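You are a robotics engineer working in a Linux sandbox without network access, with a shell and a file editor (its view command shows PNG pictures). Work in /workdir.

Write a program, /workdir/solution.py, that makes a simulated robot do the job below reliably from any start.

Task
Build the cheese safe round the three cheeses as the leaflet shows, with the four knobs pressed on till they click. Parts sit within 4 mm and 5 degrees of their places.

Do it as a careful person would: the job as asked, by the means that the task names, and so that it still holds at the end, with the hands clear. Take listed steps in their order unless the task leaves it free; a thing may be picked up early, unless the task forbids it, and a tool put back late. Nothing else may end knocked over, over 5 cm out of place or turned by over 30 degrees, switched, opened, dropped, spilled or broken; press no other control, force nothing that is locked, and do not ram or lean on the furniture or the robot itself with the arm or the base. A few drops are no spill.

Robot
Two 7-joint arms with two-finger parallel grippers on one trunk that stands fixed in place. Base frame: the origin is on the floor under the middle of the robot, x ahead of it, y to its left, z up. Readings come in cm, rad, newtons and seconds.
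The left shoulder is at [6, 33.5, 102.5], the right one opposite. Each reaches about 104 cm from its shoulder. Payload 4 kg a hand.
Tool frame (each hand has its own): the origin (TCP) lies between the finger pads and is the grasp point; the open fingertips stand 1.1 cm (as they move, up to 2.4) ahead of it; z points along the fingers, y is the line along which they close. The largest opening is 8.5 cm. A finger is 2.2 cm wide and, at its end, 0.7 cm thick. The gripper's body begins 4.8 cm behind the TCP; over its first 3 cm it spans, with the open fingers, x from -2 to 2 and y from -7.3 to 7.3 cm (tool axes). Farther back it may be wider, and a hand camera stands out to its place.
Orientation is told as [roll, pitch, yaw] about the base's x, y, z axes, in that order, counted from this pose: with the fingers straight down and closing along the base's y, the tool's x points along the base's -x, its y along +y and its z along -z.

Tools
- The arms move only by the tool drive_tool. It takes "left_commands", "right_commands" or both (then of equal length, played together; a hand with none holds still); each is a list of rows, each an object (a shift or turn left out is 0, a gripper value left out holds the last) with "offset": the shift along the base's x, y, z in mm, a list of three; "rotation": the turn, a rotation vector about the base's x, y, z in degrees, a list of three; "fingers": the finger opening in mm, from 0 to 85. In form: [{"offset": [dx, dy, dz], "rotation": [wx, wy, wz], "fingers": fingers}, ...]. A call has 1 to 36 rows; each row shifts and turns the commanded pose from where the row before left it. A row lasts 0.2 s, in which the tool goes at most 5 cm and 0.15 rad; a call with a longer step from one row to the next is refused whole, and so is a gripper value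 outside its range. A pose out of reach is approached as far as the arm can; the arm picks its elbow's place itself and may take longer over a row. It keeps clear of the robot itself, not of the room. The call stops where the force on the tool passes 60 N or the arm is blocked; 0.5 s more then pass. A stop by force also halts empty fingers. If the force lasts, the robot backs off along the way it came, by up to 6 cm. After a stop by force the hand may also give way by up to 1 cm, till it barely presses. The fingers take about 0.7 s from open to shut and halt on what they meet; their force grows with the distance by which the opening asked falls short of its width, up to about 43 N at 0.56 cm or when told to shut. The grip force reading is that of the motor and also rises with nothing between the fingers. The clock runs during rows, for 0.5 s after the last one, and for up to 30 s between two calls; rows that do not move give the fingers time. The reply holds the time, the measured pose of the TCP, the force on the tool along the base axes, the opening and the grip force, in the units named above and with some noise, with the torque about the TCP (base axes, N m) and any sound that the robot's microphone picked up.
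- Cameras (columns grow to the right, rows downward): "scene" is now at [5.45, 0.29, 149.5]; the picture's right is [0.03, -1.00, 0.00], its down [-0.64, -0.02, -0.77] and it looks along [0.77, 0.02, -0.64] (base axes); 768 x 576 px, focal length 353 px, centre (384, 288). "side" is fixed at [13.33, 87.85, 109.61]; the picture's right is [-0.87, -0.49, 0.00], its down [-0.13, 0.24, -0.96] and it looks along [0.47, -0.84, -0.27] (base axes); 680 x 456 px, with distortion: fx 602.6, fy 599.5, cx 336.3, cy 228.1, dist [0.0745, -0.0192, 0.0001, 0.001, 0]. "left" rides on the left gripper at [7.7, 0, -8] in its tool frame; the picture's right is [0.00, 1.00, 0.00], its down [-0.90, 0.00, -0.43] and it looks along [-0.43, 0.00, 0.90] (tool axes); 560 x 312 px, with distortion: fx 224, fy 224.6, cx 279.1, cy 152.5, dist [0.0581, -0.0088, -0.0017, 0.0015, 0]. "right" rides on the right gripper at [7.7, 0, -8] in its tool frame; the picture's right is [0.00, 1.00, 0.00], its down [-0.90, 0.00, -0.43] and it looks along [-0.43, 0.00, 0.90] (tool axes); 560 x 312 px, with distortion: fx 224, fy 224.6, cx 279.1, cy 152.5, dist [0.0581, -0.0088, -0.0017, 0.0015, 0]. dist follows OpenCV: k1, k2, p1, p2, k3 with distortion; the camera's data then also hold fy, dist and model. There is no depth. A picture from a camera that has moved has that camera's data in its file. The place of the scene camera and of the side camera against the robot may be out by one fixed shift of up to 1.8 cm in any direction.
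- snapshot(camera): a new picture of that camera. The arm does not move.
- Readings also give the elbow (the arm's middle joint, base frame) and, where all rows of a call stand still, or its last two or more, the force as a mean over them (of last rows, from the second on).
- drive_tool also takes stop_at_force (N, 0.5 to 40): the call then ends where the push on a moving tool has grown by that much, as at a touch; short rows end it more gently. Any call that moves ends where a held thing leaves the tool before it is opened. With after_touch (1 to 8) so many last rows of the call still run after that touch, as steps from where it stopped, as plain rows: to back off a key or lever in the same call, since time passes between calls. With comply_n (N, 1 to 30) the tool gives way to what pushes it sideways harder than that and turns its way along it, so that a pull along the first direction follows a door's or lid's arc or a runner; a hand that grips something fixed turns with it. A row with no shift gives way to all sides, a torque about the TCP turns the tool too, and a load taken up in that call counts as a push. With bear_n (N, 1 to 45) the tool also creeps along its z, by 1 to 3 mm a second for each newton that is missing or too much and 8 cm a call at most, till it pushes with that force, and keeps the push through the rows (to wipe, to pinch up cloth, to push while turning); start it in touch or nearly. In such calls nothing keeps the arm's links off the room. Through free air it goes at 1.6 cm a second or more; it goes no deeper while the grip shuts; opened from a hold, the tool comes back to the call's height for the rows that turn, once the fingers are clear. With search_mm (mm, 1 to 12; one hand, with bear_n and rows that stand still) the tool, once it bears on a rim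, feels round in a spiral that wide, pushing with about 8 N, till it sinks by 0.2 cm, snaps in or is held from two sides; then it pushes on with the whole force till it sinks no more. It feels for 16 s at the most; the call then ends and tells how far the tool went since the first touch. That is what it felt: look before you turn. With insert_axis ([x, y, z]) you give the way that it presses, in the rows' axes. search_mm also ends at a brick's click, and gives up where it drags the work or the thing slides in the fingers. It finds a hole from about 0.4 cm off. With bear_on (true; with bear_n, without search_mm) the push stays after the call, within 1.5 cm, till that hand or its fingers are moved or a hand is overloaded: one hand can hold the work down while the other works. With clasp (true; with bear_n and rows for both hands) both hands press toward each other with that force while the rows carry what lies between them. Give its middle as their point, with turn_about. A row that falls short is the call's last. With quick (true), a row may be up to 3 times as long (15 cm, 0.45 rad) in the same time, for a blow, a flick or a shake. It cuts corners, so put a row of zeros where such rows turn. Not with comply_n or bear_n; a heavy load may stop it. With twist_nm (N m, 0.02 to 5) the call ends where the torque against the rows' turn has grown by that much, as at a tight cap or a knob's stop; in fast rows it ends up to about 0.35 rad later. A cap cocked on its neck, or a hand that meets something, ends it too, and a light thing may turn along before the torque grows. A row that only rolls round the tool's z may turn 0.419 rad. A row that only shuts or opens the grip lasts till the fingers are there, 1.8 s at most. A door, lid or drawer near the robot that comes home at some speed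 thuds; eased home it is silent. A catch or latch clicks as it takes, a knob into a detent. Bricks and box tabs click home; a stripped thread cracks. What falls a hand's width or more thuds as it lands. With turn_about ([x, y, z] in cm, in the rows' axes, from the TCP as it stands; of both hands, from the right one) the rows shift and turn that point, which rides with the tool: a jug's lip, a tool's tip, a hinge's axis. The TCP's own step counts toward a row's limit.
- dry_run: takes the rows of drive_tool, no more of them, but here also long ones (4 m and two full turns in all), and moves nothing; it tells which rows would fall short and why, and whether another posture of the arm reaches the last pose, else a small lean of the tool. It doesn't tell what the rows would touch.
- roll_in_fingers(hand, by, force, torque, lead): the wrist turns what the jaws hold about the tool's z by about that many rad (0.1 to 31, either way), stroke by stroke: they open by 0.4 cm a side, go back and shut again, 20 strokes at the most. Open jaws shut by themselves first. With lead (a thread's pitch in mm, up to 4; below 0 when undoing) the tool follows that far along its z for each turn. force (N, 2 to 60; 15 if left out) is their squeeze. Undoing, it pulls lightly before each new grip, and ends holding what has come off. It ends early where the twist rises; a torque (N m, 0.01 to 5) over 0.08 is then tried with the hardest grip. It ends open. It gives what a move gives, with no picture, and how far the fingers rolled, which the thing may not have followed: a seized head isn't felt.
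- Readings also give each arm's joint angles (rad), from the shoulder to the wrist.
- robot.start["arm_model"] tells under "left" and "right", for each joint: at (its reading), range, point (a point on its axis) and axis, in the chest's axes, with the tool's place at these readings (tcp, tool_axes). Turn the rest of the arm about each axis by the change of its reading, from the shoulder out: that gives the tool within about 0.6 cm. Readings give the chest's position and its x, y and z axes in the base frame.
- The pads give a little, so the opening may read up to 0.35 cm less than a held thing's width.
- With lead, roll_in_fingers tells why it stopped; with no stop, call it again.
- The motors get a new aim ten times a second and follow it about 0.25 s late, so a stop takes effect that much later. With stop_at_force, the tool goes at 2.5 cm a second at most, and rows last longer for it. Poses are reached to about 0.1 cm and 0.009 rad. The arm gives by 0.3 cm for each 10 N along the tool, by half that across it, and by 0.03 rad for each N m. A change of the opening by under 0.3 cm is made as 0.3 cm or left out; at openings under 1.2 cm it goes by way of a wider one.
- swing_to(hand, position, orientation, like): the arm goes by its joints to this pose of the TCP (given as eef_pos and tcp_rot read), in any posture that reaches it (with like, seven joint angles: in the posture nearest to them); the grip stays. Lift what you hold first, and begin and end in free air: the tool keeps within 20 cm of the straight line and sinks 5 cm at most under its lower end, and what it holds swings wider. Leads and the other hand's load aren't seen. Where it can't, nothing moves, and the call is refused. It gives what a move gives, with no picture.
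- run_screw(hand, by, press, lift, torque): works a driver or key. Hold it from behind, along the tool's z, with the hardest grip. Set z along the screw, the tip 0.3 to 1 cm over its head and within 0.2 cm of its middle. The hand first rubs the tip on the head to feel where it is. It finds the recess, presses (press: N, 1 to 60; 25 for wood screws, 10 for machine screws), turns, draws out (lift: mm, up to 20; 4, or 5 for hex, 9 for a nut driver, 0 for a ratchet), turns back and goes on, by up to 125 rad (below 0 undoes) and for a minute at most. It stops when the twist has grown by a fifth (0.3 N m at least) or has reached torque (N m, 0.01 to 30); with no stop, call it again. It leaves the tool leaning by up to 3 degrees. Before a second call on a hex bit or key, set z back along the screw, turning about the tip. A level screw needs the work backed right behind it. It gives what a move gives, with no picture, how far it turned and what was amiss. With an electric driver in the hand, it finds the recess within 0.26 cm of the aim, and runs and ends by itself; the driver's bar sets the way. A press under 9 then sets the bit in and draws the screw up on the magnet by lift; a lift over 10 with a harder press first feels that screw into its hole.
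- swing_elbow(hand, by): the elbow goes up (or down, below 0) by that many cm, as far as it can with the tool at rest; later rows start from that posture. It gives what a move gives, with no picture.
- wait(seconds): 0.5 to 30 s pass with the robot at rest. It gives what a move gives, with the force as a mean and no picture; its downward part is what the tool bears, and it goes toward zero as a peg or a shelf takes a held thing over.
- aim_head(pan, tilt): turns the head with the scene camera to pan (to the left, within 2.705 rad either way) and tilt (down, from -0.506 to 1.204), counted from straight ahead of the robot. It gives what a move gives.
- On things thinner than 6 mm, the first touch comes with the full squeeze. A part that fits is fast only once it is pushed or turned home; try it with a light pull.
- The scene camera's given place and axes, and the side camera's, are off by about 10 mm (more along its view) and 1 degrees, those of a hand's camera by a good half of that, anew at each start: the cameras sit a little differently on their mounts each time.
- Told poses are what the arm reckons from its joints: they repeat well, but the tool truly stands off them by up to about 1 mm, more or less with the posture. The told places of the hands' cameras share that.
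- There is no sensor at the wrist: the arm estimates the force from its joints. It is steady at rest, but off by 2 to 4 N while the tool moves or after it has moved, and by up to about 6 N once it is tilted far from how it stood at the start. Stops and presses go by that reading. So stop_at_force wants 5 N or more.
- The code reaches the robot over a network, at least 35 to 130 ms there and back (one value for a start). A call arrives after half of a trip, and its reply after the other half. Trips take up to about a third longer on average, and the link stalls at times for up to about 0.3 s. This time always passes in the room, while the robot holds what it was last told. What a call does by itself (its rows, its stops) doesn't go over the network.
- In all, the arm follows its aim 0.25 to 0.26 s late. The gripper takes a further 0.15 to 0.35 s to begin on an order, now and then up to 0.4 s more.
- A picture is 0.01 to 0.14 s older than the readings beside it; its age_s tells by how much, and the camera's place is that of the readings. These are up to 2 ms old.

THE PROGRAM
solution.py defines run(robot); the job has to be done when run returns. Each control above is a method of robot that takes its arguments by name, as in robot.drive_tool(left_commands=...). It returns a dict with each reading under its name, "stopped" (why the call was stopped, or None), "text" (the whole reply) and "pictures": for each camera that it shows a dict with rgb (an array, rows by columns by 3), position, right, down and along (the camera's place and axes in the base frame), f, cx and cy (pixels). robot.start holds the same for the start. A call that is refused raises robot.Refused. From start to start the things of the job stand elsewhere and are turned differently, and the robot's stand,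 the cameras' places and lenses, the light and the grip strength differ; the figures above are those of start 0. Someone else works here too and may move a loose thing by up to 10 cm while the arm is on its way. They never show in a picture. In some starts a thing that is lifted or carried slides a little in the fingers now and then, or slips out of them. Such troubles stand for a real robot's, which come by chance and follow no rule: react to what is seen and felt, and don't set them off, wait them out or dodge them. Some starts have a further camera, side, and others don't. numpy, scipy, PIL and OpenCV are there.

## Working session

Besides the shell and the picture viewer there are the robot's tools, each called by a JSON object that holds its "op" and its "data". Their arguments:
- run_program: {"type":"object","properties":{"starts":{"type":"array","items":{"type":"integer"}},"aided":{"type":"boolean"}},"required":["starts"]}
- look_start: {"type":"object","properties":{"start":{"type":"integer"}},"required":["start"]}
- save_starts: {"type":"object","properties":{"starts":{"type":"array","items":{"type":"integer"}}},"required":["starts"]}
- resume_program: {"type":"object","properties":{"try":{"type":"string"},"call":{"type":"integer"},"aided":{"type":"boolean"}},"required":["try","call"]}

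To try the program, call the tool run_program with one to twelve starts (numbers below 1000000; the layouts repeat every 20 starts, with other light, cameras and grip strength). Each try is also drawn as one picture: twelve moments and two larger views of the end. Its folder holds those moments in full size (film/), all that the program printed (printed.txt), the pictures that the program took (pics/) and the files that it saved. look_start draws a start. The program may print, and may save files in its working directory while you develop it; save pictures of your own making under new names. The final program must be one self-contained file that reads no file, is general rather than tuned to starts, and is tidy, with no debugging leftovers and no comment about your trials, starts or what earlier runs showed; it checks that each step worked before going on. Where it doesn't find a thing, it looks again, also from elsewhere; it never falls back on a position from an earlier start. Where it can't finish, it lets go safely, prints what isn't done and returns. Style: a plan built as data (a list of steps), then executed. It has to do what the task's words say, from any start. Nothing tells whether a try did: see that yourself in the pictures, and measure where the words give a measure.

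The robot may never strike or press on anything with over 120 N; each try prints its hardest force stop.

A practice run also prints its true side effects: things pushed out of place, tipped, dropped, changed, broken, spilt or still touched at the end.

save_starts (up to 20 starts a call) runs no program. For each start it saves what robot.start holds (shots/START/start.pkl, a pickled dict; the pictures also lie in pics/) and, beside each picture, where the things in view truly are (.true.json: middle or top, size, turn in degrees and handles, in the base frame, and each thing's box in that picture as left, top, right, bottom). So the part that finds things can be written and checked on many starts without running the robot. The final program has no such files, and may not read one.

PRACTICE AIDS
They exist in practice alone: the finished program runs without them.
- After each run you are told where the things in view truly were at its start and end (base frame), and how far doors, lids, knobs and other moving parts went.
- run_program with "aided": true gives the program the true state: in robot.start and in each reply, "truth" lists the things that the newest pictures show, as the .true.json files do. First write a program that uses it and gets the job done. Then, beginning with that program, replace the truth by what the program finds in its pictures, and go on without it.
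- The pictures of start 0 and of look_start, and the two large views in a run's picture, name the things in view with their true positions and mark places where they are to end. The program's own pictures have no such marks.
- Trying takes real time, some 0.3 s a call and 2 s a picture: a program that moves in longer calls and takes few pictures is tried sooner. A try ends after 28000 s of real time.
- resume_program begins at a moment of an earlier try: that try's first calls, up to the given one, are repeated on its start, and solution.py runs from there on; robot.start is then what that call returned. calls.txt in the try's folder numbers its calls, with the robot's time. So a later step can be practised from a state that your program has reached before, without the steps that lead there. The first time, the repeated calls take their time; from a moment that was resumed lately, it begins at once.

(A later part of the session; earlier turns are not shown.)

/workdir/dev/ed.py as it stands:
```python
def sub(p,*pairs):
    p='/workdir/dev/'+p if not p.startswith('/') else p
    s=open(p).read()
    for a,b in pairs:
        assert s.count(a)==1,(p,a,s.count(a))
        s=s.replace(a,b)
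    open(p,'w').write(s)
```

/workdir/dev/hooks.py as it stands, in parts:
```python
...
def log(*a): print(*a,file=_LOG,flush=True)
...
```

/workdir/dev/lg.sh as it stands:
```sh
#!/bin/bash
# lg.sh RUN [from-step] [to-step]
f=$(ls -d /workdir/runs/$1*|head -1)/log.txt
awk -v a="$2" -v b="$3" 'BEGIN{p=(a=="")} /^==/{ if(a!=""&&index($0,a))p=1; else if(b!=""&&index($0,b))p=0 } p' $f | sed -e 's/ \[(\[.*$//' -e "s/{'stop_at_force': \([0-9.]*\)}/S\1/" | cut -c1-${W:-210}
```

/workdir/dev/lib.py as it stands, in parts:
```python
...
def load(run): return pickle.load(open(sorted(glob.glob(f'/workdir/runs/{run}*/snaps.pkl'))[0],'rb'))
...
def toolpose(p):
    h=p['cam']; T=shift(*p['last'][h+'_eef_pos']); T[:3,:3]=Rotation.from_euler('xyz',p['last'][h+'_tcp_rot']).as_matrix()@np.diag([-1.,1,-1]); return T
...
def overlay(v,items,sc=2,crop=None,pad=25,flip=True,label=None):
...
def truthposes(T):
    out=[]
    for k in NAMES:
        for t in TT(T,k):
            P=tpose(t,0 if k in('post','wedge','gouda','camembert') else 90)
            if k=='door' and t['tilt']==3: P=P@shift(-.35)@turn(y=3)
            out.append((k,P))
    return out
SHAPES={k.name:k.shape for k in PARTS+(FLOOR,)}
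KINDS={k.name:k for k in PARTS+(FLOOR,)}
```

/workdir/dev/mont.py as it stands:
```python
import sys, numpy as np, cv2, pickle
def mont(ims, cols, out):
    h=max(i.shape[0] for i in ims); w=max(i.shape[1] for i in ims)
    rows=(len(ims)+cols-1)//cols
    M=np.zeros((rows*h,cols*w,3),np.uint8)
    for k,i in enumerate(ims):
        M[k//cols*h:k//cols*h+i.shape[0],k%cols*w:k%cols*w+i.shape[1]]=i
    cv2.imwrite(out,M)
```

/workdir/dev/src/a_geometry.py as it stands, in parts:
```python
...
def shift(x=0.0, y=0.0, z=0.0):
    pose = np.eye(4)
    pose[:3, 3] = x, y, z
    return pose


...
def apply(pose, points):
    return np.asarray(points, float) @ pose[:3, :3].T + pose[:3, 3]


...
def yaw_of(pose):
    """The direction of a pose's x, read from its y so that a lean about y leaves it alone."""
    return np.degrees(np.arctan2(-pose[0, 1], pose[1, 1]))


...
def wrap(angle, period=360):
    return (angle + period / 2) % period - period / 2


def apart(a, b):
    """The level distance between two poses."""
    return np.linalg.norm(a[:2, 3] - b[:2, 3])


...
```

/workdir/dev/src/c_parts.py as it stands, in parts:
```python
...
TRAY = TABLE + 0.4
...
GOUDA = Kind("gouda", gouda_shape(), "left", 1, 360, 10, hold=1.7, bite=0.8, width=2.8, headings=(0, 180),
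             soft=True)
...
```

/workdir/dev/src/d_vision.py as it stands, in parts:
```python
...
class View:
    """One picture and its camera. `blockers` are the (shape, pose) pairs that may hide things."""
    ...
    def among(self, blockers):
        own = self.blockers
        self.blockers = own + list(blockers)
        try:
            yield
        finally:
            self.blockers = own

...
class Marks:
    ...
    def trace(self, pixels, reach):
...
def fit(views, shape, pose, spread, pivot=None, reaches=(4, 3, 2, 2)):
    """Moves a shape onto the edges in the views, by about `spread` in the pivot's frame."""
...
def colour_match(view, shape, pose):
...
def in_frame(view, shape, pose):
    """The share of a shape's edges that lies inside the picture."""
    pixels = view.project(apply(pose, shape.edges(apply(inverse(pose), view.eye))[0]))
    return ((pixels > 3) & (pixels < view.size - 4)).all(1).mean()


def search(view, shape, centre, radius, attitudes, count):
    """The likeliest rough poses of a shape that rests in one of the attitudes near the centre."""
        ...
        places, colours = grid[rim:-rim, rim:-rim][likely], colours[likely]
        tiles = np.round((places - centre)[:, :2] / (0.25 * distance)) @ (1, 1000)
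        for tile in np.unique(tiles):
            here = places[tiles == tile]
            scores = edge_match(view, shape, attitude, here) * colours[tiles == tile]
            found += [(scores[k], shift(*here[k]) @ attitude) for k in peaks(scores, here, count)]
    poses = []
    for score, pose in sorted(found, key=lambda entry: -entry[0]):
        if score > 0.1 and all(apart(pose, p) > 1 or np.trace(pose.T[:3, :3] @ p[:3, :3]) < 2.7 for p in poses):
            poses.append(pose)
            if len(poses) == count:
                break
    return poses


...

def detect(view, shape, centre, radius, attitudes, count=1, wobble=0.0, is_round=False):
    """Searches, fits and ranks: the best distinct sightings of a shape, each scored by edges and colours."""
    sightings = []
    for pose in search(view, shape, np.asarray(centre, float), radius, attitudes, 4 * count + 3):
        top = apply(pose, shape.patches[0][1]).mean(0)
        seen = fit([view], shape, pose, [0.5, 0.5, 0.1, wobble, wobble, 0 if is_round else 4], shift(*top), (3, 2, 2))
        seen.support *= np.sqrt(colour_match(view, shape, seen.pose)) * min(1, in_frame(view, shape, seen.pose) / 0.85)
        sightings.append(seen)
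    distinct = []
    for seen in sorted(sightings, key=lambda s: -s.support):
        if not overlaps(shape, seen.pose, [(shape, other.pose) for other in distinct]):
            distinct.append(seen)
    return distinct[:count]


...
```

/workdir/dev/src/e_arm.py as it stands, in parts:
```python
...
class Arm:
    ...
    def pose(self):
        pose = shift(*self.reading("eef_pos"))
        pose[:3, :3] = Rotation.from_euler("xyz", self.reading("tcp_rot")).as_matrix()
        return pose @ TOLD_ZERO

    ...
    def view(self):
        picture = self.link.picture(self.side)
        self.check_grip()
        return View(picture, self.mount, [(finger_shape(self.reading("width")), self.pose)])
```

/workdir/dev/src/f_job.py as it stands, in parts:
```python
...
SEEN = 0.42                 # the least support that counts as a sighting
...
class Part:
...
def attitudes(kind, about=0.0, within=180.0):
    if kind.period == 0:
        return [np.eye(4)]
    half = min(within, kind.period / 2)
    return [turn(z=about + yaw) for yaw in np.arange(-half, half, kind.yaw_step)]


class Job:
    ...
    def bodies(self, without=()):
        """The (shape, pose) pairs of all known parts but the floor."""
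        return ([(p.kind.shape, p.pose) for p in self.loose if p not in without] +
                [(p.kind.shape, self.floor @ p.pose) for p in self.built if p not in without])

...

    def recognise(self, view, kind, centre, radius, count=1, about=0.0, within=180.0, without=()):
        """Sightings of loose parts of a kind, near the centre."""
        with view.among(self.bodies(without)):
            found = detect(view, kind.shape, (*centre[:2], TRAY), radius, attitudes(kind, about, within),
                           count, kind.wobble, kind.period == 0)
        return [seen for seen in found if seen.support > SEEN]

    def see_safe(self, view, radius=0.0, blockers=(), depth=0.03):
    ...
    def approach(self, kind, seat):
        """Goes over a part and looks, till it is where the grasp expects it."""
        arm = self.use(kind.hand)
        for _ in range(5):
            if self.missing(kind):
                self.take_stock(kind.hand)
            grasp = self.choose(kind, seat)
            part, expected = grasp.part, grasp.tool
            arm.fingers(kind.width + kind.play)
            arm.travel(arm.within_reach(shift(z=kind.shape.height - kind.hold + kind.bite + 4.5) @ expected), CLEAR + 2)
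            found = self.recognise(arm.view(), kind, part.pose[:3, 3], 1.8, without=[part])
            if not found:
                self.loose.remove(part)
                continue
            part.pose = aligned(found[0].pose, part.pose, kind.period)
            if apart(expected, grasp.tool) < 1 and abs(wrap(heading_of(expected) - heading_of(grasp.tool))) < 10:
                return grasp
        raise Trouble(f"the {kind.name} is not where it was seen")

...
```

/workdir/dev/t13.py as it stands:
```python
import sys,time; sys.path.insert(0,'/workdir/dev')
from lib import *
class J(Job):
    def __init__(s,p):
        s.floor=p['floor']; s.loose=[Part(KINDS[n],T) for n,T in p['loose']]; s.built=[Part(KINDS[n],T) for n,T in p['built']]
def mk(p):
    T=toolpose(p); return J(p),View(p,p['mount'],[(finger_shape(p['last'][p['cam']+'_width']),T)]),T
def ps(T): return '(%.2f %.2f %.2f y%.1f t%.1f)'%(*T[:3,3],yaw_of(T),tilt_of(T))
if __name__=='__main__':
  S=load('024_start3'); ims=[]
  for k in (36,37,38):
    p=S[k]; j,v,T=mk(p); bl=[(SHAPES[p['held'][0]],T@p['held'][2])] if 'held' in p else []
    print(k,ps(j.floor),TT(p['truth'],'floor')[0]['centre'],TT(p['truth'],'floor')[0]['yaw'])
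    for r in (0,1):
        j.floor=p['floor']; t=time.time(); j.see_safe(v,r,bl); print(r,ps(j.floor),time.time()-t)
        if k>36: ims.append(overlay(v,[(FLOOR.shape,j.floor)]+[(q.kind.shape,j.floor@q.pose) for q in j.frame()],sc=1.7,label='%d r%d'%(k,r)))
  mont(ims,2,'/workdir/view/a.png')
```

```bash
cd /workdir; python3 dev/sum.py 028
```

```text
## 028_start0 ['elbows 34.11 45.59 calls 258 real 207'] swings 1 snaps 0
   back left post |  p19 held [0.10 0.12 0.22 | 0.1 -0.6 -0.2] 0.36 0.36 0.34 0.31
   back left post |  p20 held [-0.05 0.16 0.23 | 0.1 0.3 -0.1] 0.35 0.29 0.34 0.24
   back left post |  p21 held [-0.04 -0.15 0.06 | -0.8 0.1 0.0] 0.34 0.25 0.28 0.26
   back left post |  p22 held [-0.08 0.08 0.04 | 0.3 0.4 -0.2] 0.32 0.26 0.26 0.21
   back left post |  p23 held [-0.04 -0.03 0.09 | -0.3 0.1 -0.1] 0.34 0.32 0.26 0.23
   back left post |  p24 held [-0.06 0.05 -0.12 | 0.2 0.3 -0.2] 0.33 0.27 0.27 0.24
   back left post |  p25 held [-0.01 -0.00 -0.00 | -0.1 0.0 -0.1] 0.34 0.31 0.23 0.25
   back left post |  TROUBLE Trouble('the post would not go in')
   back left post |  p26 held [-0.07 -0.03 0.00 | -0.3 0.2 -0.1] 0.38 0.31 0.24 0.26
   back left post |  p27 held [0.01 -0.02 -0.02 | -0.2 0.0 -0.1] 0.34 0.33 0.25 0.26
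   back left post |  p28 held [0.01 -0.05 -0.01 | -0.2 0.1 -0.0] 0.36 0.27 0.21 0.31
   back left post |  p29 held [0.03 0.07 0.04 | 0.3 -0.2 -0.1] 0.33 0.31 0.32 0.28
   back left post |  p30 held [0.01 0.06 -0.03 | -0.0 0.0 -0.1] 0.34 0.25 0.25 0.28
   back left post |  p31 held [-0.01 -0.07 -0.17 | -0.4 0.1 -0.0] 0.35 0.28 0.22 0.28
   back left post |  TROUBLE Trouble('the post would not go in')
   cheeses
## 028_start10 ['elbows 52.8 44.2 calls 684 real 560'] swings 2 snaps 4
   door |  TROUBLE Trouble('the door is not where it was seen')
   cheeses 0.08,0.02,0.0(1) 0.03,0.05,0.2(1) -0.09,0.07,0.2(1)
## 028_start17 ['elbows 34.02 36.01 calls 119 real 79'] swings 1 snaps 0
   calibrate the right camera |  p11 safe False (49.52 -9.40 74.00 y-21.9 t0.0) 0.33 0.32 0.32 0.31 0.30 
   calibrate the right camera |  p12 safe False (49.52 -9.40 74.00 y-21.9 t0.0) 0.36 0.36 0.36 0.36 0.35 
   calibrate the right camera |  p13 safe False (49.52 -9.40 74.00 y-21.9 t0.0) 0.35 0.34 0.33 0.33 0.32 
   calibrate the right camera |  TROUBLE Trouble('the floor was not seen from enough sides')
   calibrate the right camera |  p14 safe False (49.52 -9.40 74.00 y-21.9 t0.0) 0.42 0.41 0.39 0.35 0.35 
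   calibrate the right camera |  p15 safe False (49.52 -9.40 74.00 y-21.9 t0.0) 0.32 0.31 0.31 0.31 0.30 
   calibrate the right camera |  p16 safe False (49.52 -9.40 74.00 y-21.9 t0.0) 0.34 0.34 0.34 0.34 0.34 
   calibrate the right camera |  p17 safe False (49.52 -9.40 74.00 y-21.9 t0.0) 0.33 0.33 0.32 0.32 0.32 
   calibrate the right camera |  p18 safe False (49.52 -9.40 74.00 y-21.9 t0.0) 0.36 0.35 0.34 0.34 0.34 
   calibrate the right camera |  p19 safe False (49.52 -9.40 74.00 y-21.9 t0.0) 0.32 0.31 0.31 0.31 0.31 
   calibrate the right camera |  TROUBLE Trouble('the floor was not seen from enough sides')
   cheeses
## 028_start2 ['elbows 43.4 41.79 calls 699 real 586'] swings 1 snaps 4
   cheeses 0.01,0.06,-0.0(1) -0.04,-0.05,0.4(1) 0.00,-0.06,0.8(3)
## 028_start3 ['elbows 37.9 52.79 calls 253 real 219'] swings 1 snaps 0
   camembert |  #245 t342 r {'seconds': 0.5} [37.61, -41.85, 107.98] F [-0.1, 1.3, -1.4] w 8.52 0.1 {'heard': 'thud'}
   camembert |  TROUBLE Slipped('the left hand lost its part')
   camembert |  raise RuntimeError('slip')
   camembert | RuntimeError: slip
   cheeses
## 028_start5 ['elbows 40.79 47.09 calls 688 real 553'] swings 4 snaps 4
   front left knob |  p69 inspect [-0.05 -0.18 -0.28 | -0.2 0.1 0.0] 0.68 
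   front right knob |  p71 held [0.03 -0.08 -0.22 | 0.0 0.0 -0.0] 0.36 0.38 0.38 0.35
   cheeses 0.08,0.09,-0.0(5) 0.04,-0.09,0.0(1) 0.03,0.01,-0.6(1)
```

```bash
cd /workdir; W=200 dev/lg.sh 028_start0 "find the posts" | head -24; echo; W=200 dev/lg.sh 028_start3 "camembert" | head -24; echo;  W=200 dev/lg.sh 028_start10 "put in the door" "knob" | head -34; W=200 dev/lg.sh 028_start17 | head -28
```

```text
== find the posts, panels, door and knobs  (call 95, 73 s real)
  p16 hints [[64.0, -27.0], [52.0, -35.0], [68.0, -27.0], [72.0, -28.0], [58.0, -30.0], [59.0, -25.0], [52.0, -25.0], [58.0, -20.0]]
  p17 recognise post ['(58.29 -31.02 74.32 y-91.7 t0.1)0.81', '(58.63 -20.58 74.32 y-92.0 t0.1)0.73', '(58.18 -35.93 74.41 y-32.8 t1.3)0.63', '(58.81 -26.29 74.36 y24.1 t1.4)0.52'] | 0.81 0.73 0.67 0.
  p17 recognise knob ['(51.94 -35.91 74.35 y-0.0 t0.0)0.88', '(52.13 -30.74 74.37 y-0.0 t0.0)0.80', '(52.28 -25.52 74.35 y-0.0 t0.0)0.69', '(52.42 -20.32 74.35 y-0.0 t0.0)0.67'] | 0.88 0.80 0.69 0.67
  p17 recognise door ['(76.67 -28.95 74.40 y-1.9 t2.1)0.92'] | 0.92 0.58 0.50 0.47 0.45
  p17 recognise panel ['(64.42 -28.65 74.42 y-1.9 t0.8)0.92', '(72.63 -28.86 74.45 y-2.0 t0.6)0.91', '(68.58 -28.76 74.44 y-1.9 t0.5)0.89'] | 0.92 0.91 0.89 0.63 0.56
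== put in the back left post  (call 104, 88 s real)
  choose (58.18 -35.93 74.41 y-32.8 t1.3) pick h57 lean 25 pitch 0 -> h76 cost 5.0
  p18 recognise post ['(57.75 -35.97 74.41 y-31.1 t1.1)0.62'] | 0.62 0.55 0.51 0.45 0.43
    #110 t175 r S12 [57.71, -36.2, 85.52] F [-0.9, -0.5, -1.4] w 4.0 0.0  
    squeeze #114 0.000 -> w 2.29 F 42.9 [57.74, -36.22, 85.56]
  p19 held [0.10 0.12 0.22 | 0.1 -0.6 -0.2] 0.36 0.36 0.34 0.31
  p19 safe True (56.50 5.80 74.00 y-14.1 t0.0) 0.88 0.88 0.88 0.88 0.88
  p20 held [-0.05 0.16 0.23 | 0.1 0.3 -0.1] 0.35 0.29 0.34 0.24
  p20 safe True (56.48 5.78 74.00 y-14.2 t0.0) 0.86 0.86 0.86 0.86 0.86
    settle 6 [-0.04  0.03  0.  ] J [ 0.4  1.  -0.2  1.  -0.1  0.9  0.9]
    #132 t202 r S7 [65.04, 10.43, 87.79] F [-1.0, -0.5, -0.2] w 2.2 43.0 stopped in row 8 (right hand): the force on the tool changed by as much as was asked; the commanded pose now lies on the row's 
  p21 held [-0.04 -0.15 0.06 | -0.8 0.1 0.0] 0.34 0.25 0.28 0.26
  p21 safe True (56.46 5.79 74.00 y-14.2 t0.0) 0.92 0.92 0.92 0.92 0.92
    settle 7 [-0.01  0.01  0.05] J [ 0.4  1.  -0.3  1.  -0.1  0.9  0.9]
    #146 t216 r S7 [65.11, 10.3, 87.77] F [-1.4, 0.4, -0.2] w 2.2 42.5 stopped in row 9 (right hand): the force on the tool changed by as much as was asked; the commanded pose now lies on the row's li
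  p22 held [-0.08 0.08 0.04 | 0.3 0.4 -0.2] 0.32 0.26 0.26 0.21
  p22 safe True (56.49 5.81 74.00 y-14.3 t0.0) 0.91 0.91 0.91 0.91 0.91
    #156 t226 r S7 [65.14, 10.5, 87.78] F [-1.2, -0.1, 1.1] w 2.2 42.8 stopped in row 9 (right hand): the force on the tool changed by as much as was asked; the commanded pose now lies on the row's li

== put in the camembert  (call 224, 198 s real)
  choose (40.19 35.52 74.38 y-0.0 t0.0) pick h-135 lean 0 pitch 0 -> h-131 cost 0.0
  p34 recognise camembert ['(40.25 35.69 74.26 y-0.0 t0.0)0.76'] | 0.76 0.33 0.30 0.22 0.17
    #231 t326 l S12 [40.22, 35.71, 77.08] F [-0.6, 1.0, -0.3] w 7.12 0.1  
    squeeze #235 5.225 -> w 5.29 F 0.9 [40.22, 35.7, 77.11]
    squeeze #240 5.215 -> w 5.29 F 1.2 [40.22, 35.7, 77.11]
    #245 t342 r {'seconds': 0.5} [37.61, -41.85, 107.98] F [-0.1, 1.3, -1.4] w 8.52 0.1  {'heard': 'thud'}
  TROUBLE Slipped('the left hand lost its part')
Traceback (most recent call last):
  File "solution.py", line 1396, in run
    step.action(job, *step.arguments)
    ~~~~~~~~~~~^^^^^^^^^^^^^^^^^^^^^^
  File "solution.py", line 1483, in act
    try: return getattr(Job,st.action.__name__)(job,*a)
                ~~~~~~~~~~~~~~~~~~~~~~~~~~~~~~~^^^^^^^^
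  File "solution.py", line 1281, in build_in
    self.put_in(grasp)
    ~~~~~~~~~~~^^^^^^^
  File "solution.py", line 1254, in put_in
    self.line_up(grasp)
    ~~~~~~~~~~~~^^^^^^^
  File "solution.py", line 1224, in line_up
    arm.travel(arm.within_reach(at_level(stand, max(height, stand[2, 3])) if not (sure and low) else stand), height)
    ~~~~~~~~~~^^^^^^^^^^^^^^^^^^^^^^^^^^^^^^^^^^^^^^^^^^^^^^^^^^^^^^^^^^^^^^^^^^^^^^^^^^^^^^^^^^^^^^^^^^^^^^^^^^^^^^

== put in the door  (call 461, 378 s real)
  choose (61.87 -27.29 74.33 y-5.0 t2.2) pick h85 lean 0 pitch 0 -> h91 cost 0.0
  p58 recognise door ['(62.80 -30.37 74.57 y9.3 t9.6)0.55'] | 0.55 0.52 0.49 0.44 0.33
  choose (62.80 -30.37 74.57 y9.3 t9.6) pick h99 lean 0 pitch 0 -> h91 cost 0.0
  p59 recognise door ['(61.95 -28.31 74.41 y1.4 t2.1)0.54'] | 0.54 0.43 0.42 0.32 0.28
  choose (61.95 -28.31 74.41 y1.4 t2.1) pick h91 lean 0 pitch 0 -> h91 cost 0.0
  p60 recognise door ['(61.88 -27.33 74.42 y-5.5 t2.9)0.78'] | 0.78 0.44 0.43 0.37 0.36
  choose (61.88 -27.33 74.42 y-5.5 t2.9) pick h84 lean 0 pitch 0 -> h91 cost 0.0
  p61 recognise door ['(62.33 -27.61 74.45 y-2.6 t3.6)0.56'] | 0.56 0.50 0.40 0.38 0.32
  choose (62.33 -27.61 74.45 y-2.6 t3.6) pick h87 lean 0 pitch 0 -> h91 cost 0.0
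  p62 recognise door ['(61.82 -27.52 74.36 y-5.2 t3.1)0.70'] | 0.70 0.40 0.40 0.36 0.35
  TROUBLE Trouble('the door is not where it was seen')
== put in the door  (call 486, 391 s real)
  choose (61.82 -27.52 74.36 y-5.2 t3.1) pick h85 lean 0 pitch 0 -> h91 cost 0.0
  p63 recognise door ['(62.45 -27.36 74.50 y-2.5 t1.1)0.55'] | 0.55 0.46 0.44 0.39 0.30
    #492 t643 r S12 [62.25, -27.24, 88.68] F [-0.1, 0.6, 0.7] w 2.27 0.1  
    squeeze #496 0.000 -> w 0.51 F 37.5 [62.21, -27.23, 88.71]
  p64 held [0.00 -0.21 -0.00 | -0.6 -0.0 0.2] 0.84 0.70 0.74 0.61
  p64 safe True (53.68 5.67 74.00 y2.0 t0.0) 0.71 0.71 0.70 0.70 0.70
    #506 t661 r S7 [46.48, 5.47, 101.39] F [2.1, -0.2, 1.0] w 0.48 37.2  
    #507 t668 r S8 [46.53, 5.51, 90.88] F [1.4, 0.3, 5.6] w 0.48 37.2  
  p65 safe True (53.68 5.71 74.00 y1.7 t0.0) 0.72 0.72 0.72 0.72 0.72
  p65 inspect [-0.00 -0.06 0.10 | 0.2 0.3 0.4] 0.88
== move the arms aside  (call 0, 0 s real)
== find the floor  (call 6, 8 s real)
  p0 hints [[48.0, -10.0], [47.0, 18.0]]
  p1 safe True (48.85 -8.82 74.00 y-21.9 t0.0) 0.86 0.86 0.86 0.86 0.86
== bring the floor within reach  (call 12, 12 s real)
== calibrate the left camera  (call 12, 12 s real)
  p2 safe True (48.54 -9.53 74.00 y-22.3 t0.0) 0.87 0.87 0.87 0.87 0.87
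  p3 safe True (48.63 -9.32 74.00 y-22.3 t0.0) 0.87 0.87 0.87 0.87 0.87
  p4 safe True (48.55 -9.39 74.00 y-22.3 t0.0) 0.85 0.85 0.85 0.85 0.85
  p5 safe True (48.81 -9.38 74.00 y-22.3 t0.0) 0.85 0.85 0.85 0.85 0.85
  p6 safe True (48.58 -9.28 74.00 y-22.4 t0.0) 0.88 0.88 0.88 0.88 0.88
  p7 safe True (48.65 -9.48 74.00 y-22.3 t0.0) 0.83 0.83 0.83 0.83 0.83
  calibrate [-0.06 0.14 -0.45 | -0.0 0.4 -0.5] (48.61 -9.44 74.02 y-21.8 t0.0) 0.019
== calibrate the right camera  (call 45, 33 s real)
  p8 safe True (48.48 -10.02 74.00 y-21.9 t0.0) 0.92 0.92 0.92 0.92 0.49
  p9 safe True (48.83 -9.54 74.00 y-21.9 t0.0) 0.89 0.89 0.44 0.41 0.40
  p10 safe True (49.52 -9.40 74.00 y-21.9 t0.0) 0.87 0.87 0.87 0.55 0.42
  p11 safe False (49.52 -9.40 74.00 y-21.9 t0.0) 0.33 0.32 0.32 0.31 0.30
  p12 safe False (49.52 -9.40 74.00 y-21.9 t0.0) 0.36 0.36 0.36 0.36 0.35
    #77 t105 r {'hand': 'right', 'by': 2.2275280602464136} [50.49, -12.13, 92.44] F [1.4, 1.0, 0.4] w 8.51 0.0  
  p13 safe False (49.52 -9.40 74.00 y-21.9 t0.0) 0.35 0.34 0.33 0.33 0.32
  TROUBLE Trouble('the floor was not seen from enough sides')
== calibrate the right camera  (call 83, 57 s real)
  p14 safe False (49.52 -9.40 74.00 y-21.9 t0.0) 0.42 0.41 0.39 0.35 0.35
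  p15 safe False (49.52 -9.40 74.00 y-21.9 t0.0) 0.32 0.31 0.31 0.31 0.30
  p16 safe False (49.52 -9.40 74.00 y-21.9 t0.0) 0.34 0.34 0.34 0.34 0.34
  p17 safe False (49.52 -9.40 74.00 y-21.9 t0.0) 0.33 0.33 0.32 0.32 0.32
  p18 safe False (49.52 -9.40 74.00 y-21.9 t0.0) 0.36 0.35 0.34 0.34 0.34
```

```bash
cd /workdir; cat > dev/ov.py <<'E'
"""ov.py scale cols RUN:idx[:kind][:truth] ... overlays of the program's belief (taken from the NEXT picture's record) or of the truth"""
import sys; sys.path.insert(0,'/workdir/dev')
from lib import *
ims=[]; C={}
for a in sys.argv[3:]:
    f=a.split(':'); S=C.setdefault(f[0],load(f[0])); k=int(f[1]); p=S[k]; q=S[min(k+1,len(S)-1)]
    v=View(p,p['mount'])
    items=[(n,T) for n,T in q['loose']]+[(n,q['floor']@T) for n,T in q['built']]+([('floor',q['floor'])] if q['floor'] is not None else [])
    if 'truth' in f: items=truthposes(p['truth'])
    if 'held' in p and 'truth' not in f: items.append((p['held'][0],toolpose(p)@p['held'][2]))
    if len(f)>2 and f[2]: items=[x for x in items if x[0] in f[2].split(',')]
    ims.append(overlay(v,[(SHAPES[n],T) for n,T in items],sc=float(sys.argv[1]),label=a[4:]))
mont(ims,int(sys.argv[2]),'/workdir/view/a.png')
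E
python3 dev/ov.py 1.7 2 028_start0:17:post 028_start0:18:post:truth 028_start10:58:door 028_start10:61:door 028_start17:11:floor 028_start17:14:floor
```

```text
(no output)
```

View /workdir/view/a.png

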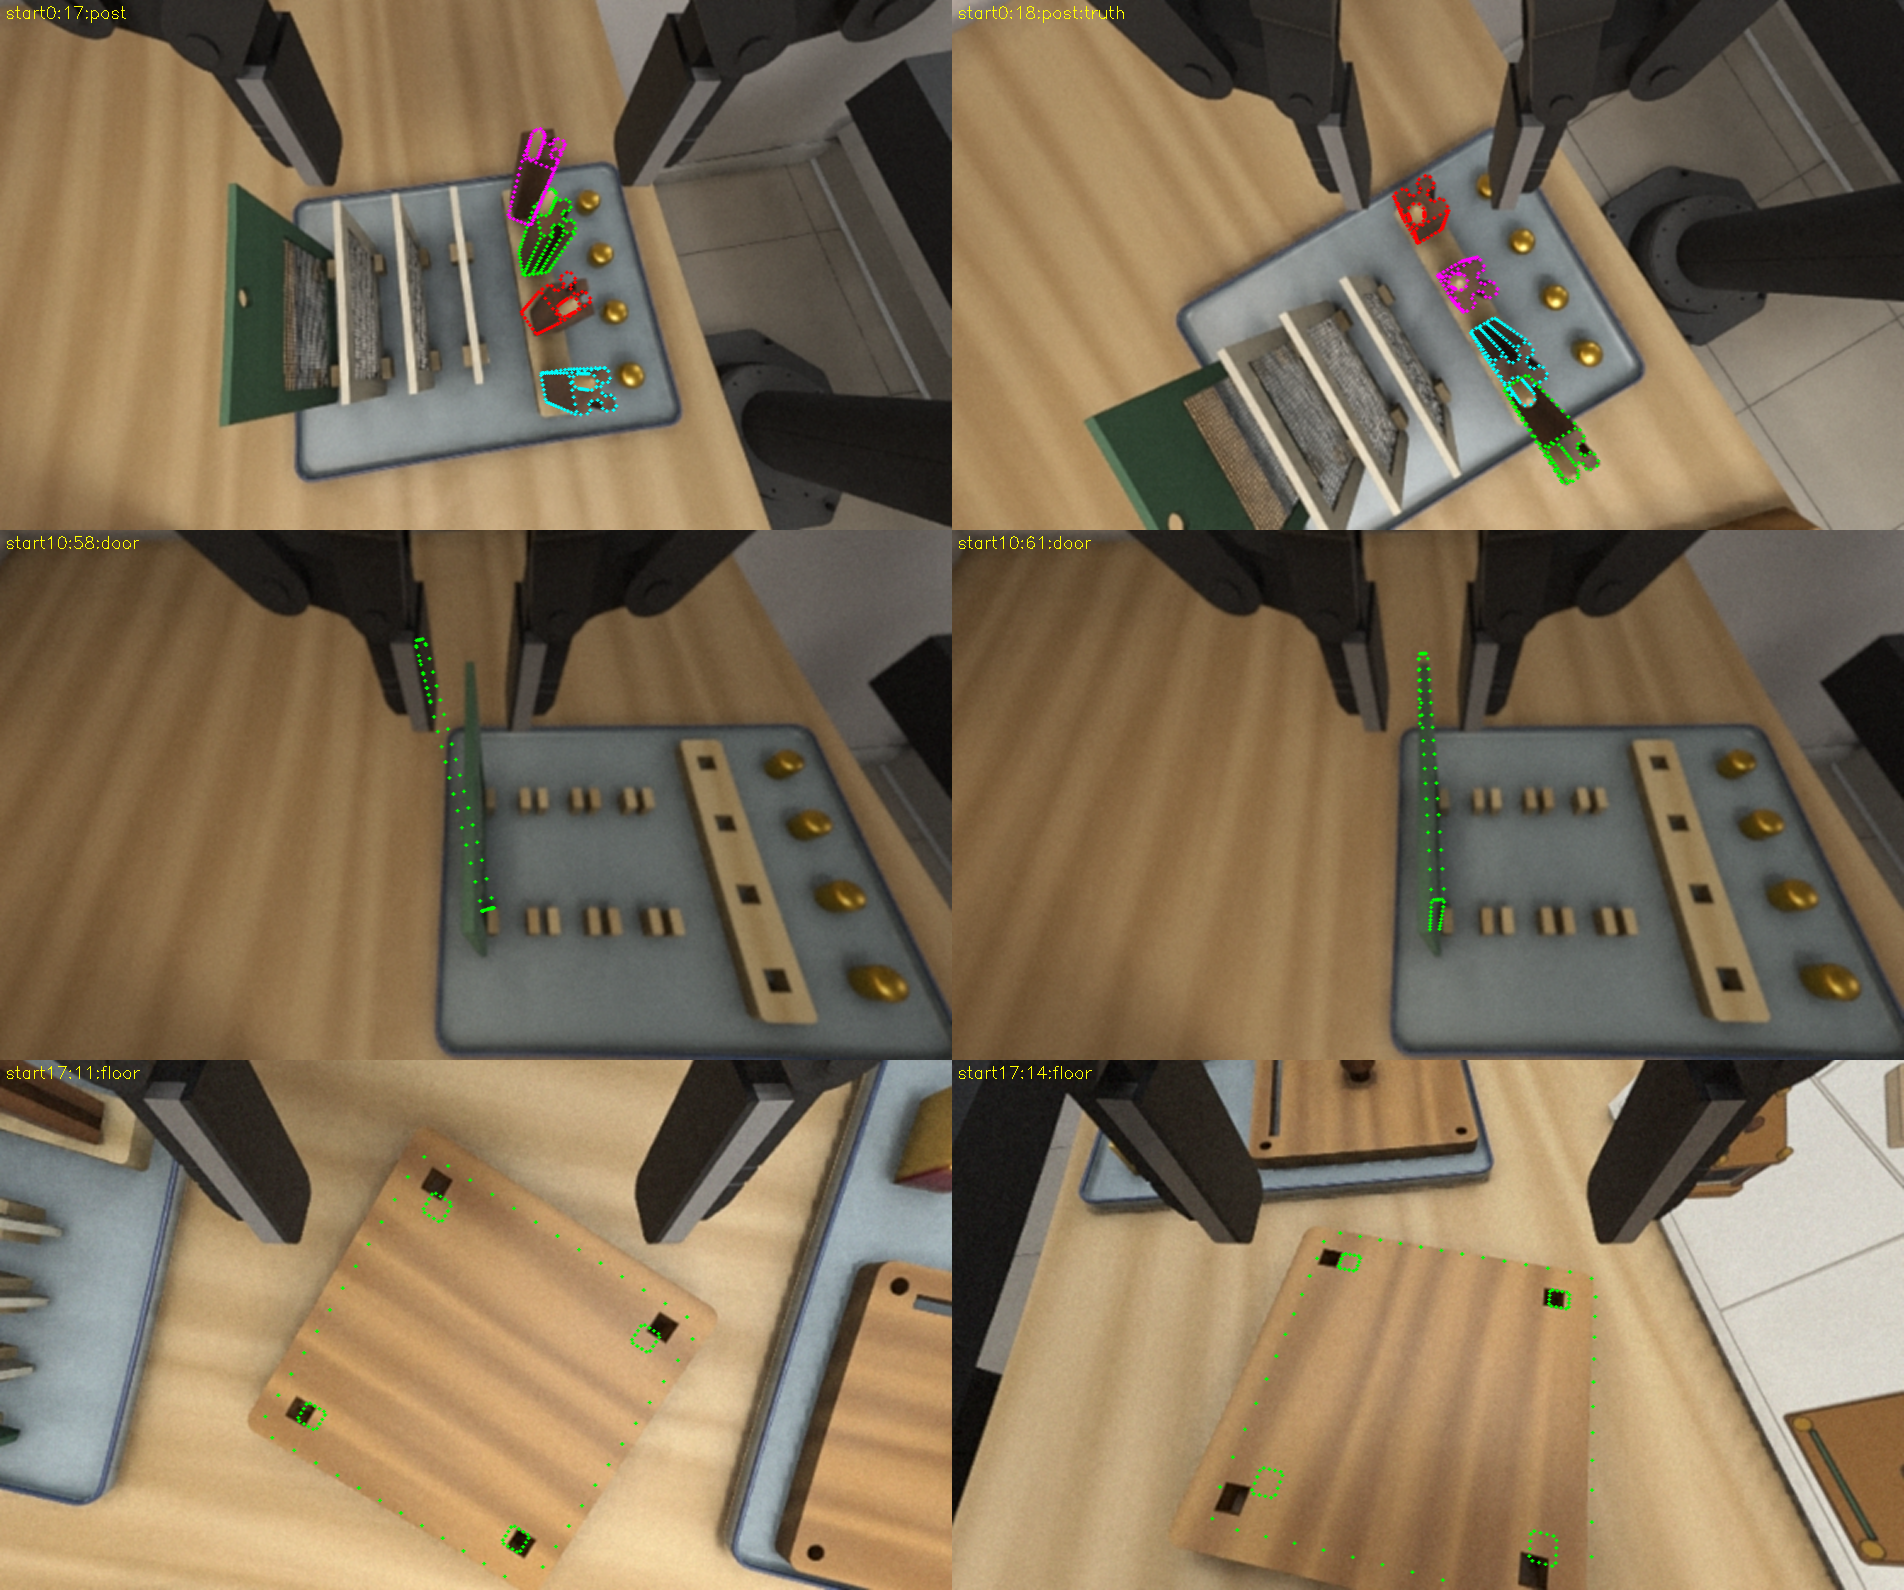

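```bash
cd /workdir
cat > dev/bench.py <<'E'
"""benchmark of recognise on recorded approach / stock pictures"""
import sys,time,re; sys.path.insert(0,'/workdir/dev')
from t13 import *
from multiprocessing import Pool
def cases(runs):
    out=[]
    for r in runs:
      for d in sorted(glob.glob(f'/workdir/runs/{r}*')):
        for l in open(d+'/log.txt'):
            m=re.match(r'\s+p(\d+) recognise (\w+)',l)
            if m: out.append((d.split('/')[-1],int(m[1]),m[2]))
    return out
_C={}
def get(run,k):
    if run not in _C: _C.clear(); _C[run]=pickle.load(open(f'/workdir/runs/{run}/snaps.pkl','rb'))
    return _C[run][k],_C[run]
def err(kind,pose,T):
    top=(0,0,kind.hold); d=apply(pose,top)-apply(T,top); per=180 if kind is GOUDA else kind.period
    return np.linalg.norm(d[:2]),abs(wrap(yaw_of(pose)-yaw_of(T),per)) if per else 0
def one(c):
    run,k,name=c; p,S=get(run,k); kind=KINDS[name]; j,v,T=mk(p)
    if not p['truth']: return None
    tr=[P for n,P in truthposes(p['truth']) if n==name and P[2,3]<74.8]
    if not tr: return None
    t=time.time(); mine=[q for q in j.loose if q.kind is kind]
    if mine:
        part=min(mine,key=lambda q:apart(q.pose,T@shift(z=8))); tr=[min(tr,key=lambda P:apart(P,part.pose))]
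        found=APPROACH(j,v,part); mode='near'
    else:
        j.loose=[q for q in j.loose]; ctr=apply(v.camera,(0,0,30))
        found=j.recognise(v,kind,ctr,24,kind.count); mode='far'
    t=time.time()-t; res=[]
    for P in tr:
        s=min(found,key=lambda s:apart(s.pose,P),default=None)
        e=err(kind,s.pose,P) if s else (9,0)
        bad=e[0]>0.4 or e[1]>5
        ts=''
        if bad:
            with v.among(j.bodies([part] if mine else [])): f=judge(v,kind.shape,P,kind.wobble,kind.period==0) if 'judge' in globals() else fit([v],kind.shape,P,[.5,.5,.1,kind.wobble,kind.wobble,4])
            ts='true %.2f'%f.support
        res.append((run,k,name,mode,bad,e,s.support if s else 0,ts,t))
    return res
def APPROACH(j,v,part): return j.see_part(v,part) if hasattr(j,'see_part') else j.recognise(v,part.kind,part.pose[:3,3],1.8,without=[part])
if __name__=='__main__':
    kinds=sys.argv[1].split(','); C=[c for c in cases(sys.argv[2:]) if kinds==['all'] or c[2] in kinds]
    with Pool(2) as P: R=[x for r in P.map(one,C,8) if r for x in r]
    for x in R:
        if x[4]: print(x[0],x[1],x[2],x[3],'err %.2f %.0f sup %.2f'%(*x[5],x[6]),x[7])
    for name in KINDS:
        for mode in('near','far'):
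            X=[x for x in R if x[2]==name and x[3]==mode]; G=[x for x in X if not x[4]]
            if G: print(name,mode,len(X),'bad',len(X)-len(G),'sup min %.2f med %.2f'%(min(x[6] for x in G),np.median([x[6] for x in G])),'err med %.2f max %.2f yaw max %.1f'%(np.median([x[5][0] for x in G]),max(x[5][0] for x in G),max(x[5][1] for x in G)),'t %.1f'%np.mean([x[8] for x in X]))
E
export OMP_NUM_THREADS=1; time python3 dev/bench.py all 024 028 018 019
```

```text
024_start0 26 post near err 0.67 46 sup 0.57 true 0.80
024_start10 15 post far err 0.35 26 sup 0.66 true 0.83
024_start10 15 post far err 0.39 30 sup 0.47 true 0.79
024_start3 15 post far err 0.26 26 sup 0.66 true 0.84
028_start0 17 post far err 0.39 23 sup 0.52 true 0.83
028_start0 17 post far err 0.47 31 sup 0.63 true 0.80
028_start0 18 post near err 0.80 55 sup 0.65 true 0.76
028_start10 58 door near err 1.13 14 sup 0.55 true 0.82
028_start10 59 door near err 1.52 6 sup 0.54 true 0.85
028_start10 61 door near err 1.02 2 sup 0.56 true 0.79
028_start2 17 post far err 10.48 1 sup 0.79 true 0.77
028_start2 17 post far err 5.28 91 sup 0.79 true 0.80
028_start2 18 post near err 0.72 124 sup 0.48 true 0.78
028_start3 15 post far err 0.29 24 sup 0.68 true 0.87
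028_start5 67 knob near err 5.22 0 sup 0.77 true 0.92
018_start31 3 knob far err 0.55 0 sup 0.71 true 0.54
018_start31 3 knob far err 0.41 0 sup 0.83 true 0.93
018_start31 18 door far err 9.00 0 sup 0.00 true 0.00
018_start31 46 panel near err 3.37 31 sup 0.43 true 0.91
018_start31 48 door far err 9.00 0 sup 0.00 true 0.00
019_start31 7 door near err 0.54 1 sup 0.73 true 0.86
post near 44 bad 3 sup min 0.69 med 0.84 err med 0.11 max 0.20 yaw max 2.7 t 0.1
post far 40 bad 8 sup min 0.65 med 0.75 err med 0.12 max 0.26 yaw max 1.8 t 0.4
knob near 13 bad 1 sup min 0.48 med 0.77 err med 0.08 max 0.36 yaw max 0.0 t 0.0
knob far 36 bad 2 sup min 0.52 med 0.72 err med 0.13 max 0.30 yaw max 0.0 t 0.1
door near 10 bad 4 sup min 0.53 med 0.71 err med 0.09 max 0.33 yaw max 2.5 t 0.1
door far 13 bad 2 sup min 0.50 med 0.92 err med 0.11 max 0.22 yaw max 1.1 t 0.3
panel near 17 bad 1 sup min 0.75 med 0.90 err med 0.09 max 0.27 yaw max 0.7 t 0.2
panel far 32 bad 0 sup min 0.65 med 0.88 err med 0.09 max 0.37 yaw max 1.1 t 0.8
roof near 5 bad 0 sup min 0.80 med 0.90 err med 0.10 max 0.13 yaw max 0.4 t 0.5
roof far 13 bad 0 sup min 0.82 med 0.89 err med 0.08 max 0.17 yaw max 0.5 t 2.2
gouda near 11 bad 0 sup min 0.62 med 0.89 err med 0.10 max 0.21 yaw max 1.5 t 0.2
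gouda far 13 bad 0 sup min 0.65 med 0.83 err med 0.14 max 0.25 yaw max 0.9 t 0.2
camembert near 9 bad 0 sup min 0.64 med 0.76 err med 0.10 max 0.24 yaw max 0.0 t 0.1
camembert far 9 bad 0 sup min 0.72 med 0.83 err med 0.10 max 0.22 yaw max 0.0 t 0.1
wedge near 9 bad 0 sup min 0.75 med 0.77 err med 0.05 max 0.22 yaw max 0.7 t 0.2
wedge far 10 bad 0 sup min 0.67 med 0.82 err med 0.10 max 0.17 yaw max 1.0 t 1.8
real	0m43.957s
user	1m24.664s
sys	0m1.523s
```

```bash
cd /workdir; cat > /tmp/e.py <<'E'
import sys; sys.path.insert(0,'/workdir/dev')
from ed import sub
sub('src/d_vision.py',
('''np.trace(pose.T[:3, :3] @ p[:3, :3]) < 2.7 for''','''np.trace(pose.T[:3, :3] @ p[:3, :3]) < 2.99 for'''),
('''def detect(view, shape, centre, radius, attitudes, count=1, wobble=0.0, is_round=False):
    """Searches, fits and ranks: the best distinct sightings of a shape, each scored by edges and colours."""
    sightings = []
    for pose in search(view, shape, np.asarray(centre, float), radius, attitudes, 4 * count + 3):
        top = apply(pose, shape.patches[0][1]).mean(0)
        seen = fit([view], shape, pose, [0.5, 0.5, 0.1, wobble, wobble, 0 if is_round else 4], shift(*top), (3, 2, 2))
        seen.support *= np.sqrt(colour_match(view, shape, seen.pose)) * min(1, in_frame(view, shape, seen.pose) / 0.85)
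        sightings.append(seen)
    distinct = []
''','''def judge(view, shape, pose, wobble, is_round):
    """Fits a shape that stands about there, and scores it by its edges and colours."""
    top = apply(pose, shape.patches[0][1]).mean(0)
    seen = fit([view], shape, pose, [0.5, 0.5, 0.1, wobble, wobble, 0 if is_round else 4], shift(*top), (3, 2, 2))
    seen.support *= np.sqrt(colour_match(view, shape, seen.pose)) * min(1, in_frame(view, shape, seen.pose) / 0.85)
    return seen


def detect(view, shape, centre, radius, attitudes, count=1, wobble=0.0, is_round=False, guesses=()):
    """Searches, fits and ranks: the best distinct sightings of a shape."""
    poses = [*guesses, *search(view, shape, np.asarray(centre, float), radius, attitudes, 6 * count + 12)]
    sightings = [judge(view, shape, pose, wobble, is_round) for pose in poses]
    distinct = []
'''))
sub('src/f_job.py',
('''    def recognise(self, view, kind, centre, radius, count=1, about=0.0, within=180.0, without=()):
        """Sightings of loose parts of a kind, near the centre."""
        with view.among(self.bodies(without)):
            found = detect(view, kind.shape, (*centre[:2], TRAY), radius, attitudes(kind, about, within),
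                           count, kind.wobble, kind.period == 0)
        return [seen for seen in found if seen.support > SEEN]
''','''    def see_part(self, view, part):
        """A close search for a loose part, round where it is thought to be."""
        kind = part.kind
        with view.among(self.bodies([part])):
            found = detect(view, kind.shape, (*part.pose[:2, 3], TRAY), 1.8, attitudes(kind), 1,
                           kind.wobble, kind.period == 0, [part.pose])
        return [seen for seen in found if seen.support > SEEN]

    def recognise(self, view, kind, centre, radius, count):
        """Sightings of loose parts of a kind, near the centre."""
        with view.among(self.bodies()):
            found = detect(view, kind.shape, (*centre[:2], TRAY), radius, attitudes(kind), count,
                           kind.wobble, kind.period == 0)
        return [seen for rough in found if rough.support > 0.3 for seen in self.see_part(view, Part(kind, rough.pose))]
'''),
('''self.recognise(arm.view(), kind, part.pose[:3, 3], 1.8, without=[part])''','''self.see_part(arm.view(), part)'''))
E
python3 /tmp/e.py; export OMP_NUM_THREADS=1; time python3 dev/bench.py all 024 028 019
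```

```text
024_start0 17 post far err 5.24 90 sup 0.86 true 0.65
024_start5 15 panel far err 1.65 0 sup 0.71 true 0.65
028_start0 17 post far err 5.23 90 sup 0.73 true 0.67
028_start0 18 post near err 0.80 55 sup 0.65 true 0.54
028_start10 59 door near err 3.40 0 sup 0.55 true 0.80
028_start2 17 post far err 10.50 1 sup 0.80 true 0.58
028_start2 17 post far err 5.30 91 sup 0.80 true 0.57
028_start2 18 post near err 0.72 44 sup 0.48 true 0.23
028_start5 67 knob near err 5.22 0 sup 0.77 true 0.82
post near 40 bad 2 sup min 0.68 med 0.84 err med 0.12 max 0.21 yaw max 2.7 t 0.3
post far 36 bad 4 sup min 0.65 med 0.76 err med 0.15 max 0.28 yaw max 1.6 t 1.0
knob near 13 bad 1 sup min 0.48 med 0.77 err med 0.08 max 0.36 yaw max 0.0 t 0.0
knob far 27 bad 0 sup min 0.53 med 0.69 err med 0.17 max 0.31 yaw max 0.0 t 0.1
door near 10 bad 1 sup min 0.70 med 0.78 err med 0.06 max 0.10 yaw max 0.8 t 0.2
door far 9 bad 0 sup min 0.50 med 0.93 err med 0.11 max 0.23 yaw max 1.1 t 0.6
panel near 14 bad 0 sup min 0.83 med 0.90 err med 0.08 max 0.14 yaw max 0.7 t 0.3
panel far 27 bad 1 sup min 0.71 med 0.89 err med 0.09 max 0.18 yaw max 1.1 t 1.3
roof near 5 bad 0 sup min 0.80 med 0.90 err med 0.10 max 0.13 yaw max 0.4 t 0.7
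roof far 12 bad 0 sup min 0.82 med 0.89 err med 0.08 max 0.17 yaw max 0.5 t 2.9
gouda near 10 bad 0 sup min 0.62 med 0.89 err med 0.10 max 0.21 yaw max 1.5 t 0.3
gouda far 12 bad 0 sup min 0.66 med 0.84 err med 0.15 max 0.24 yaw max 1.5 t 0.5
camembert near 8 bad 0 sup min 0.64 med 0.78 err med 0.10 max 0.24 yaw max 0.0 t 0.1
camembert far 8 bad 0 sup min 0.72 med 0.84 err med 0.11 max 0.22 yaw max 0.0 t 0.2
wedge near 8 bad 0 sup min 0.75 med 0.77 err med 0.06 max 0.22 yaw max 0.6 t 0.3
wedge far 9 bad 0 sup min 0.68 med 0.83 err med 0.09 max 0.16 yaw max 0.8 t 2.3
real	0m59.137s
user	1m54.270s
sys	0m1.436s
```

```bash
cd /workdir; python3 dev/ov.py 1.7 2 028_start2:17:post:truth 028_start2:18:post:truth 028_start10:59:door 024_start5:15:panel 028_start5:67:knob:truth 028_start5:71:knob,roof,door; W=250 dev/lg.sh 028_start2 "find the posts" "back right post"
```

```text
== find the posts, panels, door and knobs  (call 95, 70 s real)
  p16 hints [[48.0, -35.0], [48.0, -25.0], [60.0, -27.0], [48.0, -30.0], [54.0, -30.0], [64.0, -27.0], [56.0, -20.0], [73.0, -28.0]]
  p17 recognise post ['(55.06 -31.57 74.32 y-90.7 t0.8)0.79', '(55.02 -36.77 74.31 y-0.8 t0.7)0.74', '(55.31 -26.09 74.36 y49.2 t2.9)0.49', '(55.22 -21.15 74.39 y-109.4 t1.6)0.49'] | 0.79 0.74 0.66 0.56 0.53
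  p17 recognise knob ['(48.90 -36.59 74.33 y-0.0 t0.0)0.88', '(48.94 -31.39 74.32 y-0.0 t0.0)0.78', '(48.95 -20.91 74.32 y-0.0 t0.0)0.65', '(48.96 -26.14 74.33 y-0.0 t0.0)0.54'] | 0.88 0.78 0.65 0.54
  p17 recognise door ['(73.48 -28.99 74.28 y-0.3 t2.0)0.93'] | 0.93 0.53 0.44 0.43 0.42
  p17 recognise panel ['(61.51 -28.94 74.43 y-0.5 t1.4)0.91', '(69.43 -29.00 74.43 y-0.5 t1.0)0.88', '(65.35 -28.94 74.42 y-0.4 t0.4)0.87'] | 0.91 0.88 0.87 0.58 0.53
== put in the back left post  (call 104, 87 s real)
  choose (55.31 -26.09 74.36 y49.2 t2.9) pick h49 lean 15 pitch 0 -> h1 cost 3.1
  p18 recognise post ['(55.55 -27.16 74.43 y124.3 t2.4)0.48'] | 0.48 0.47 0.43 0.41 0.40
  choose (55.22 -21.15 74.39 y-109.4 t1.6) pick h-109 lean 15 pitch 0 -> h1 cost 3.3
  p19 recognise post ['(55.25 -21.06 74.31 y-90.8 t0.1)0.87'] | 0.87 0.62 0.58 0.54 0.52
  choose (55.25 -21.06 74.31 y-90.8 t0.1) pick h-91 lean 15 pitch 0 -> h1 cost 3.2
  p20 recognise post ['(55.16 -21.08 74.31 y-90.7 t0.3)0.78'] | 0.78 0.54 0.53 0.51 0.48
    #120 t176 r S12 [55.21, -20.86, 85.42] F [1.2, 1.9, 0.3] w 4.0 0.0  
    squeeze #124 0.000 -> w 2.21 F 35.8 [55.21, -20.85, 85.42]
  p21 held [-0.13 -0.00 0.00 | 0.2 -0.2 -0.1] 0.80 0.60 0.41 0.44
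  p21 safe True (52.01 5.22 74.00 y1.3 t0.0) 0.75 0.75 0.75 0.74 0.74
  p22 held [0.01 0.01 -0.03 | -0.1 -0.2 -0.0] 0.84 0.78 0.61 0.46
  p22 safe True (51.95 5.24 74.00 y1.0 t0.0) 0.81 0.81 0.81 0.80 0.79
    #138 t198 r S7 [58.99, 12.55, 87.06] F [0.2, 1.8, 0.4] w 2.21 35.9  
    #139 t200 r S8 [58.98, 12.61, 85.93] F [0.1, 3.4, 0.1] w 2.21 35.7  
  p23 safe True (51.98 5.23 74.00 y0.9 t0.0) 0.81 0.81 0.81 0.81 0.81
  p23 inspect [-0.05 0.02 -0.16 | 0.1 0.1 -0.4] 0.80
```

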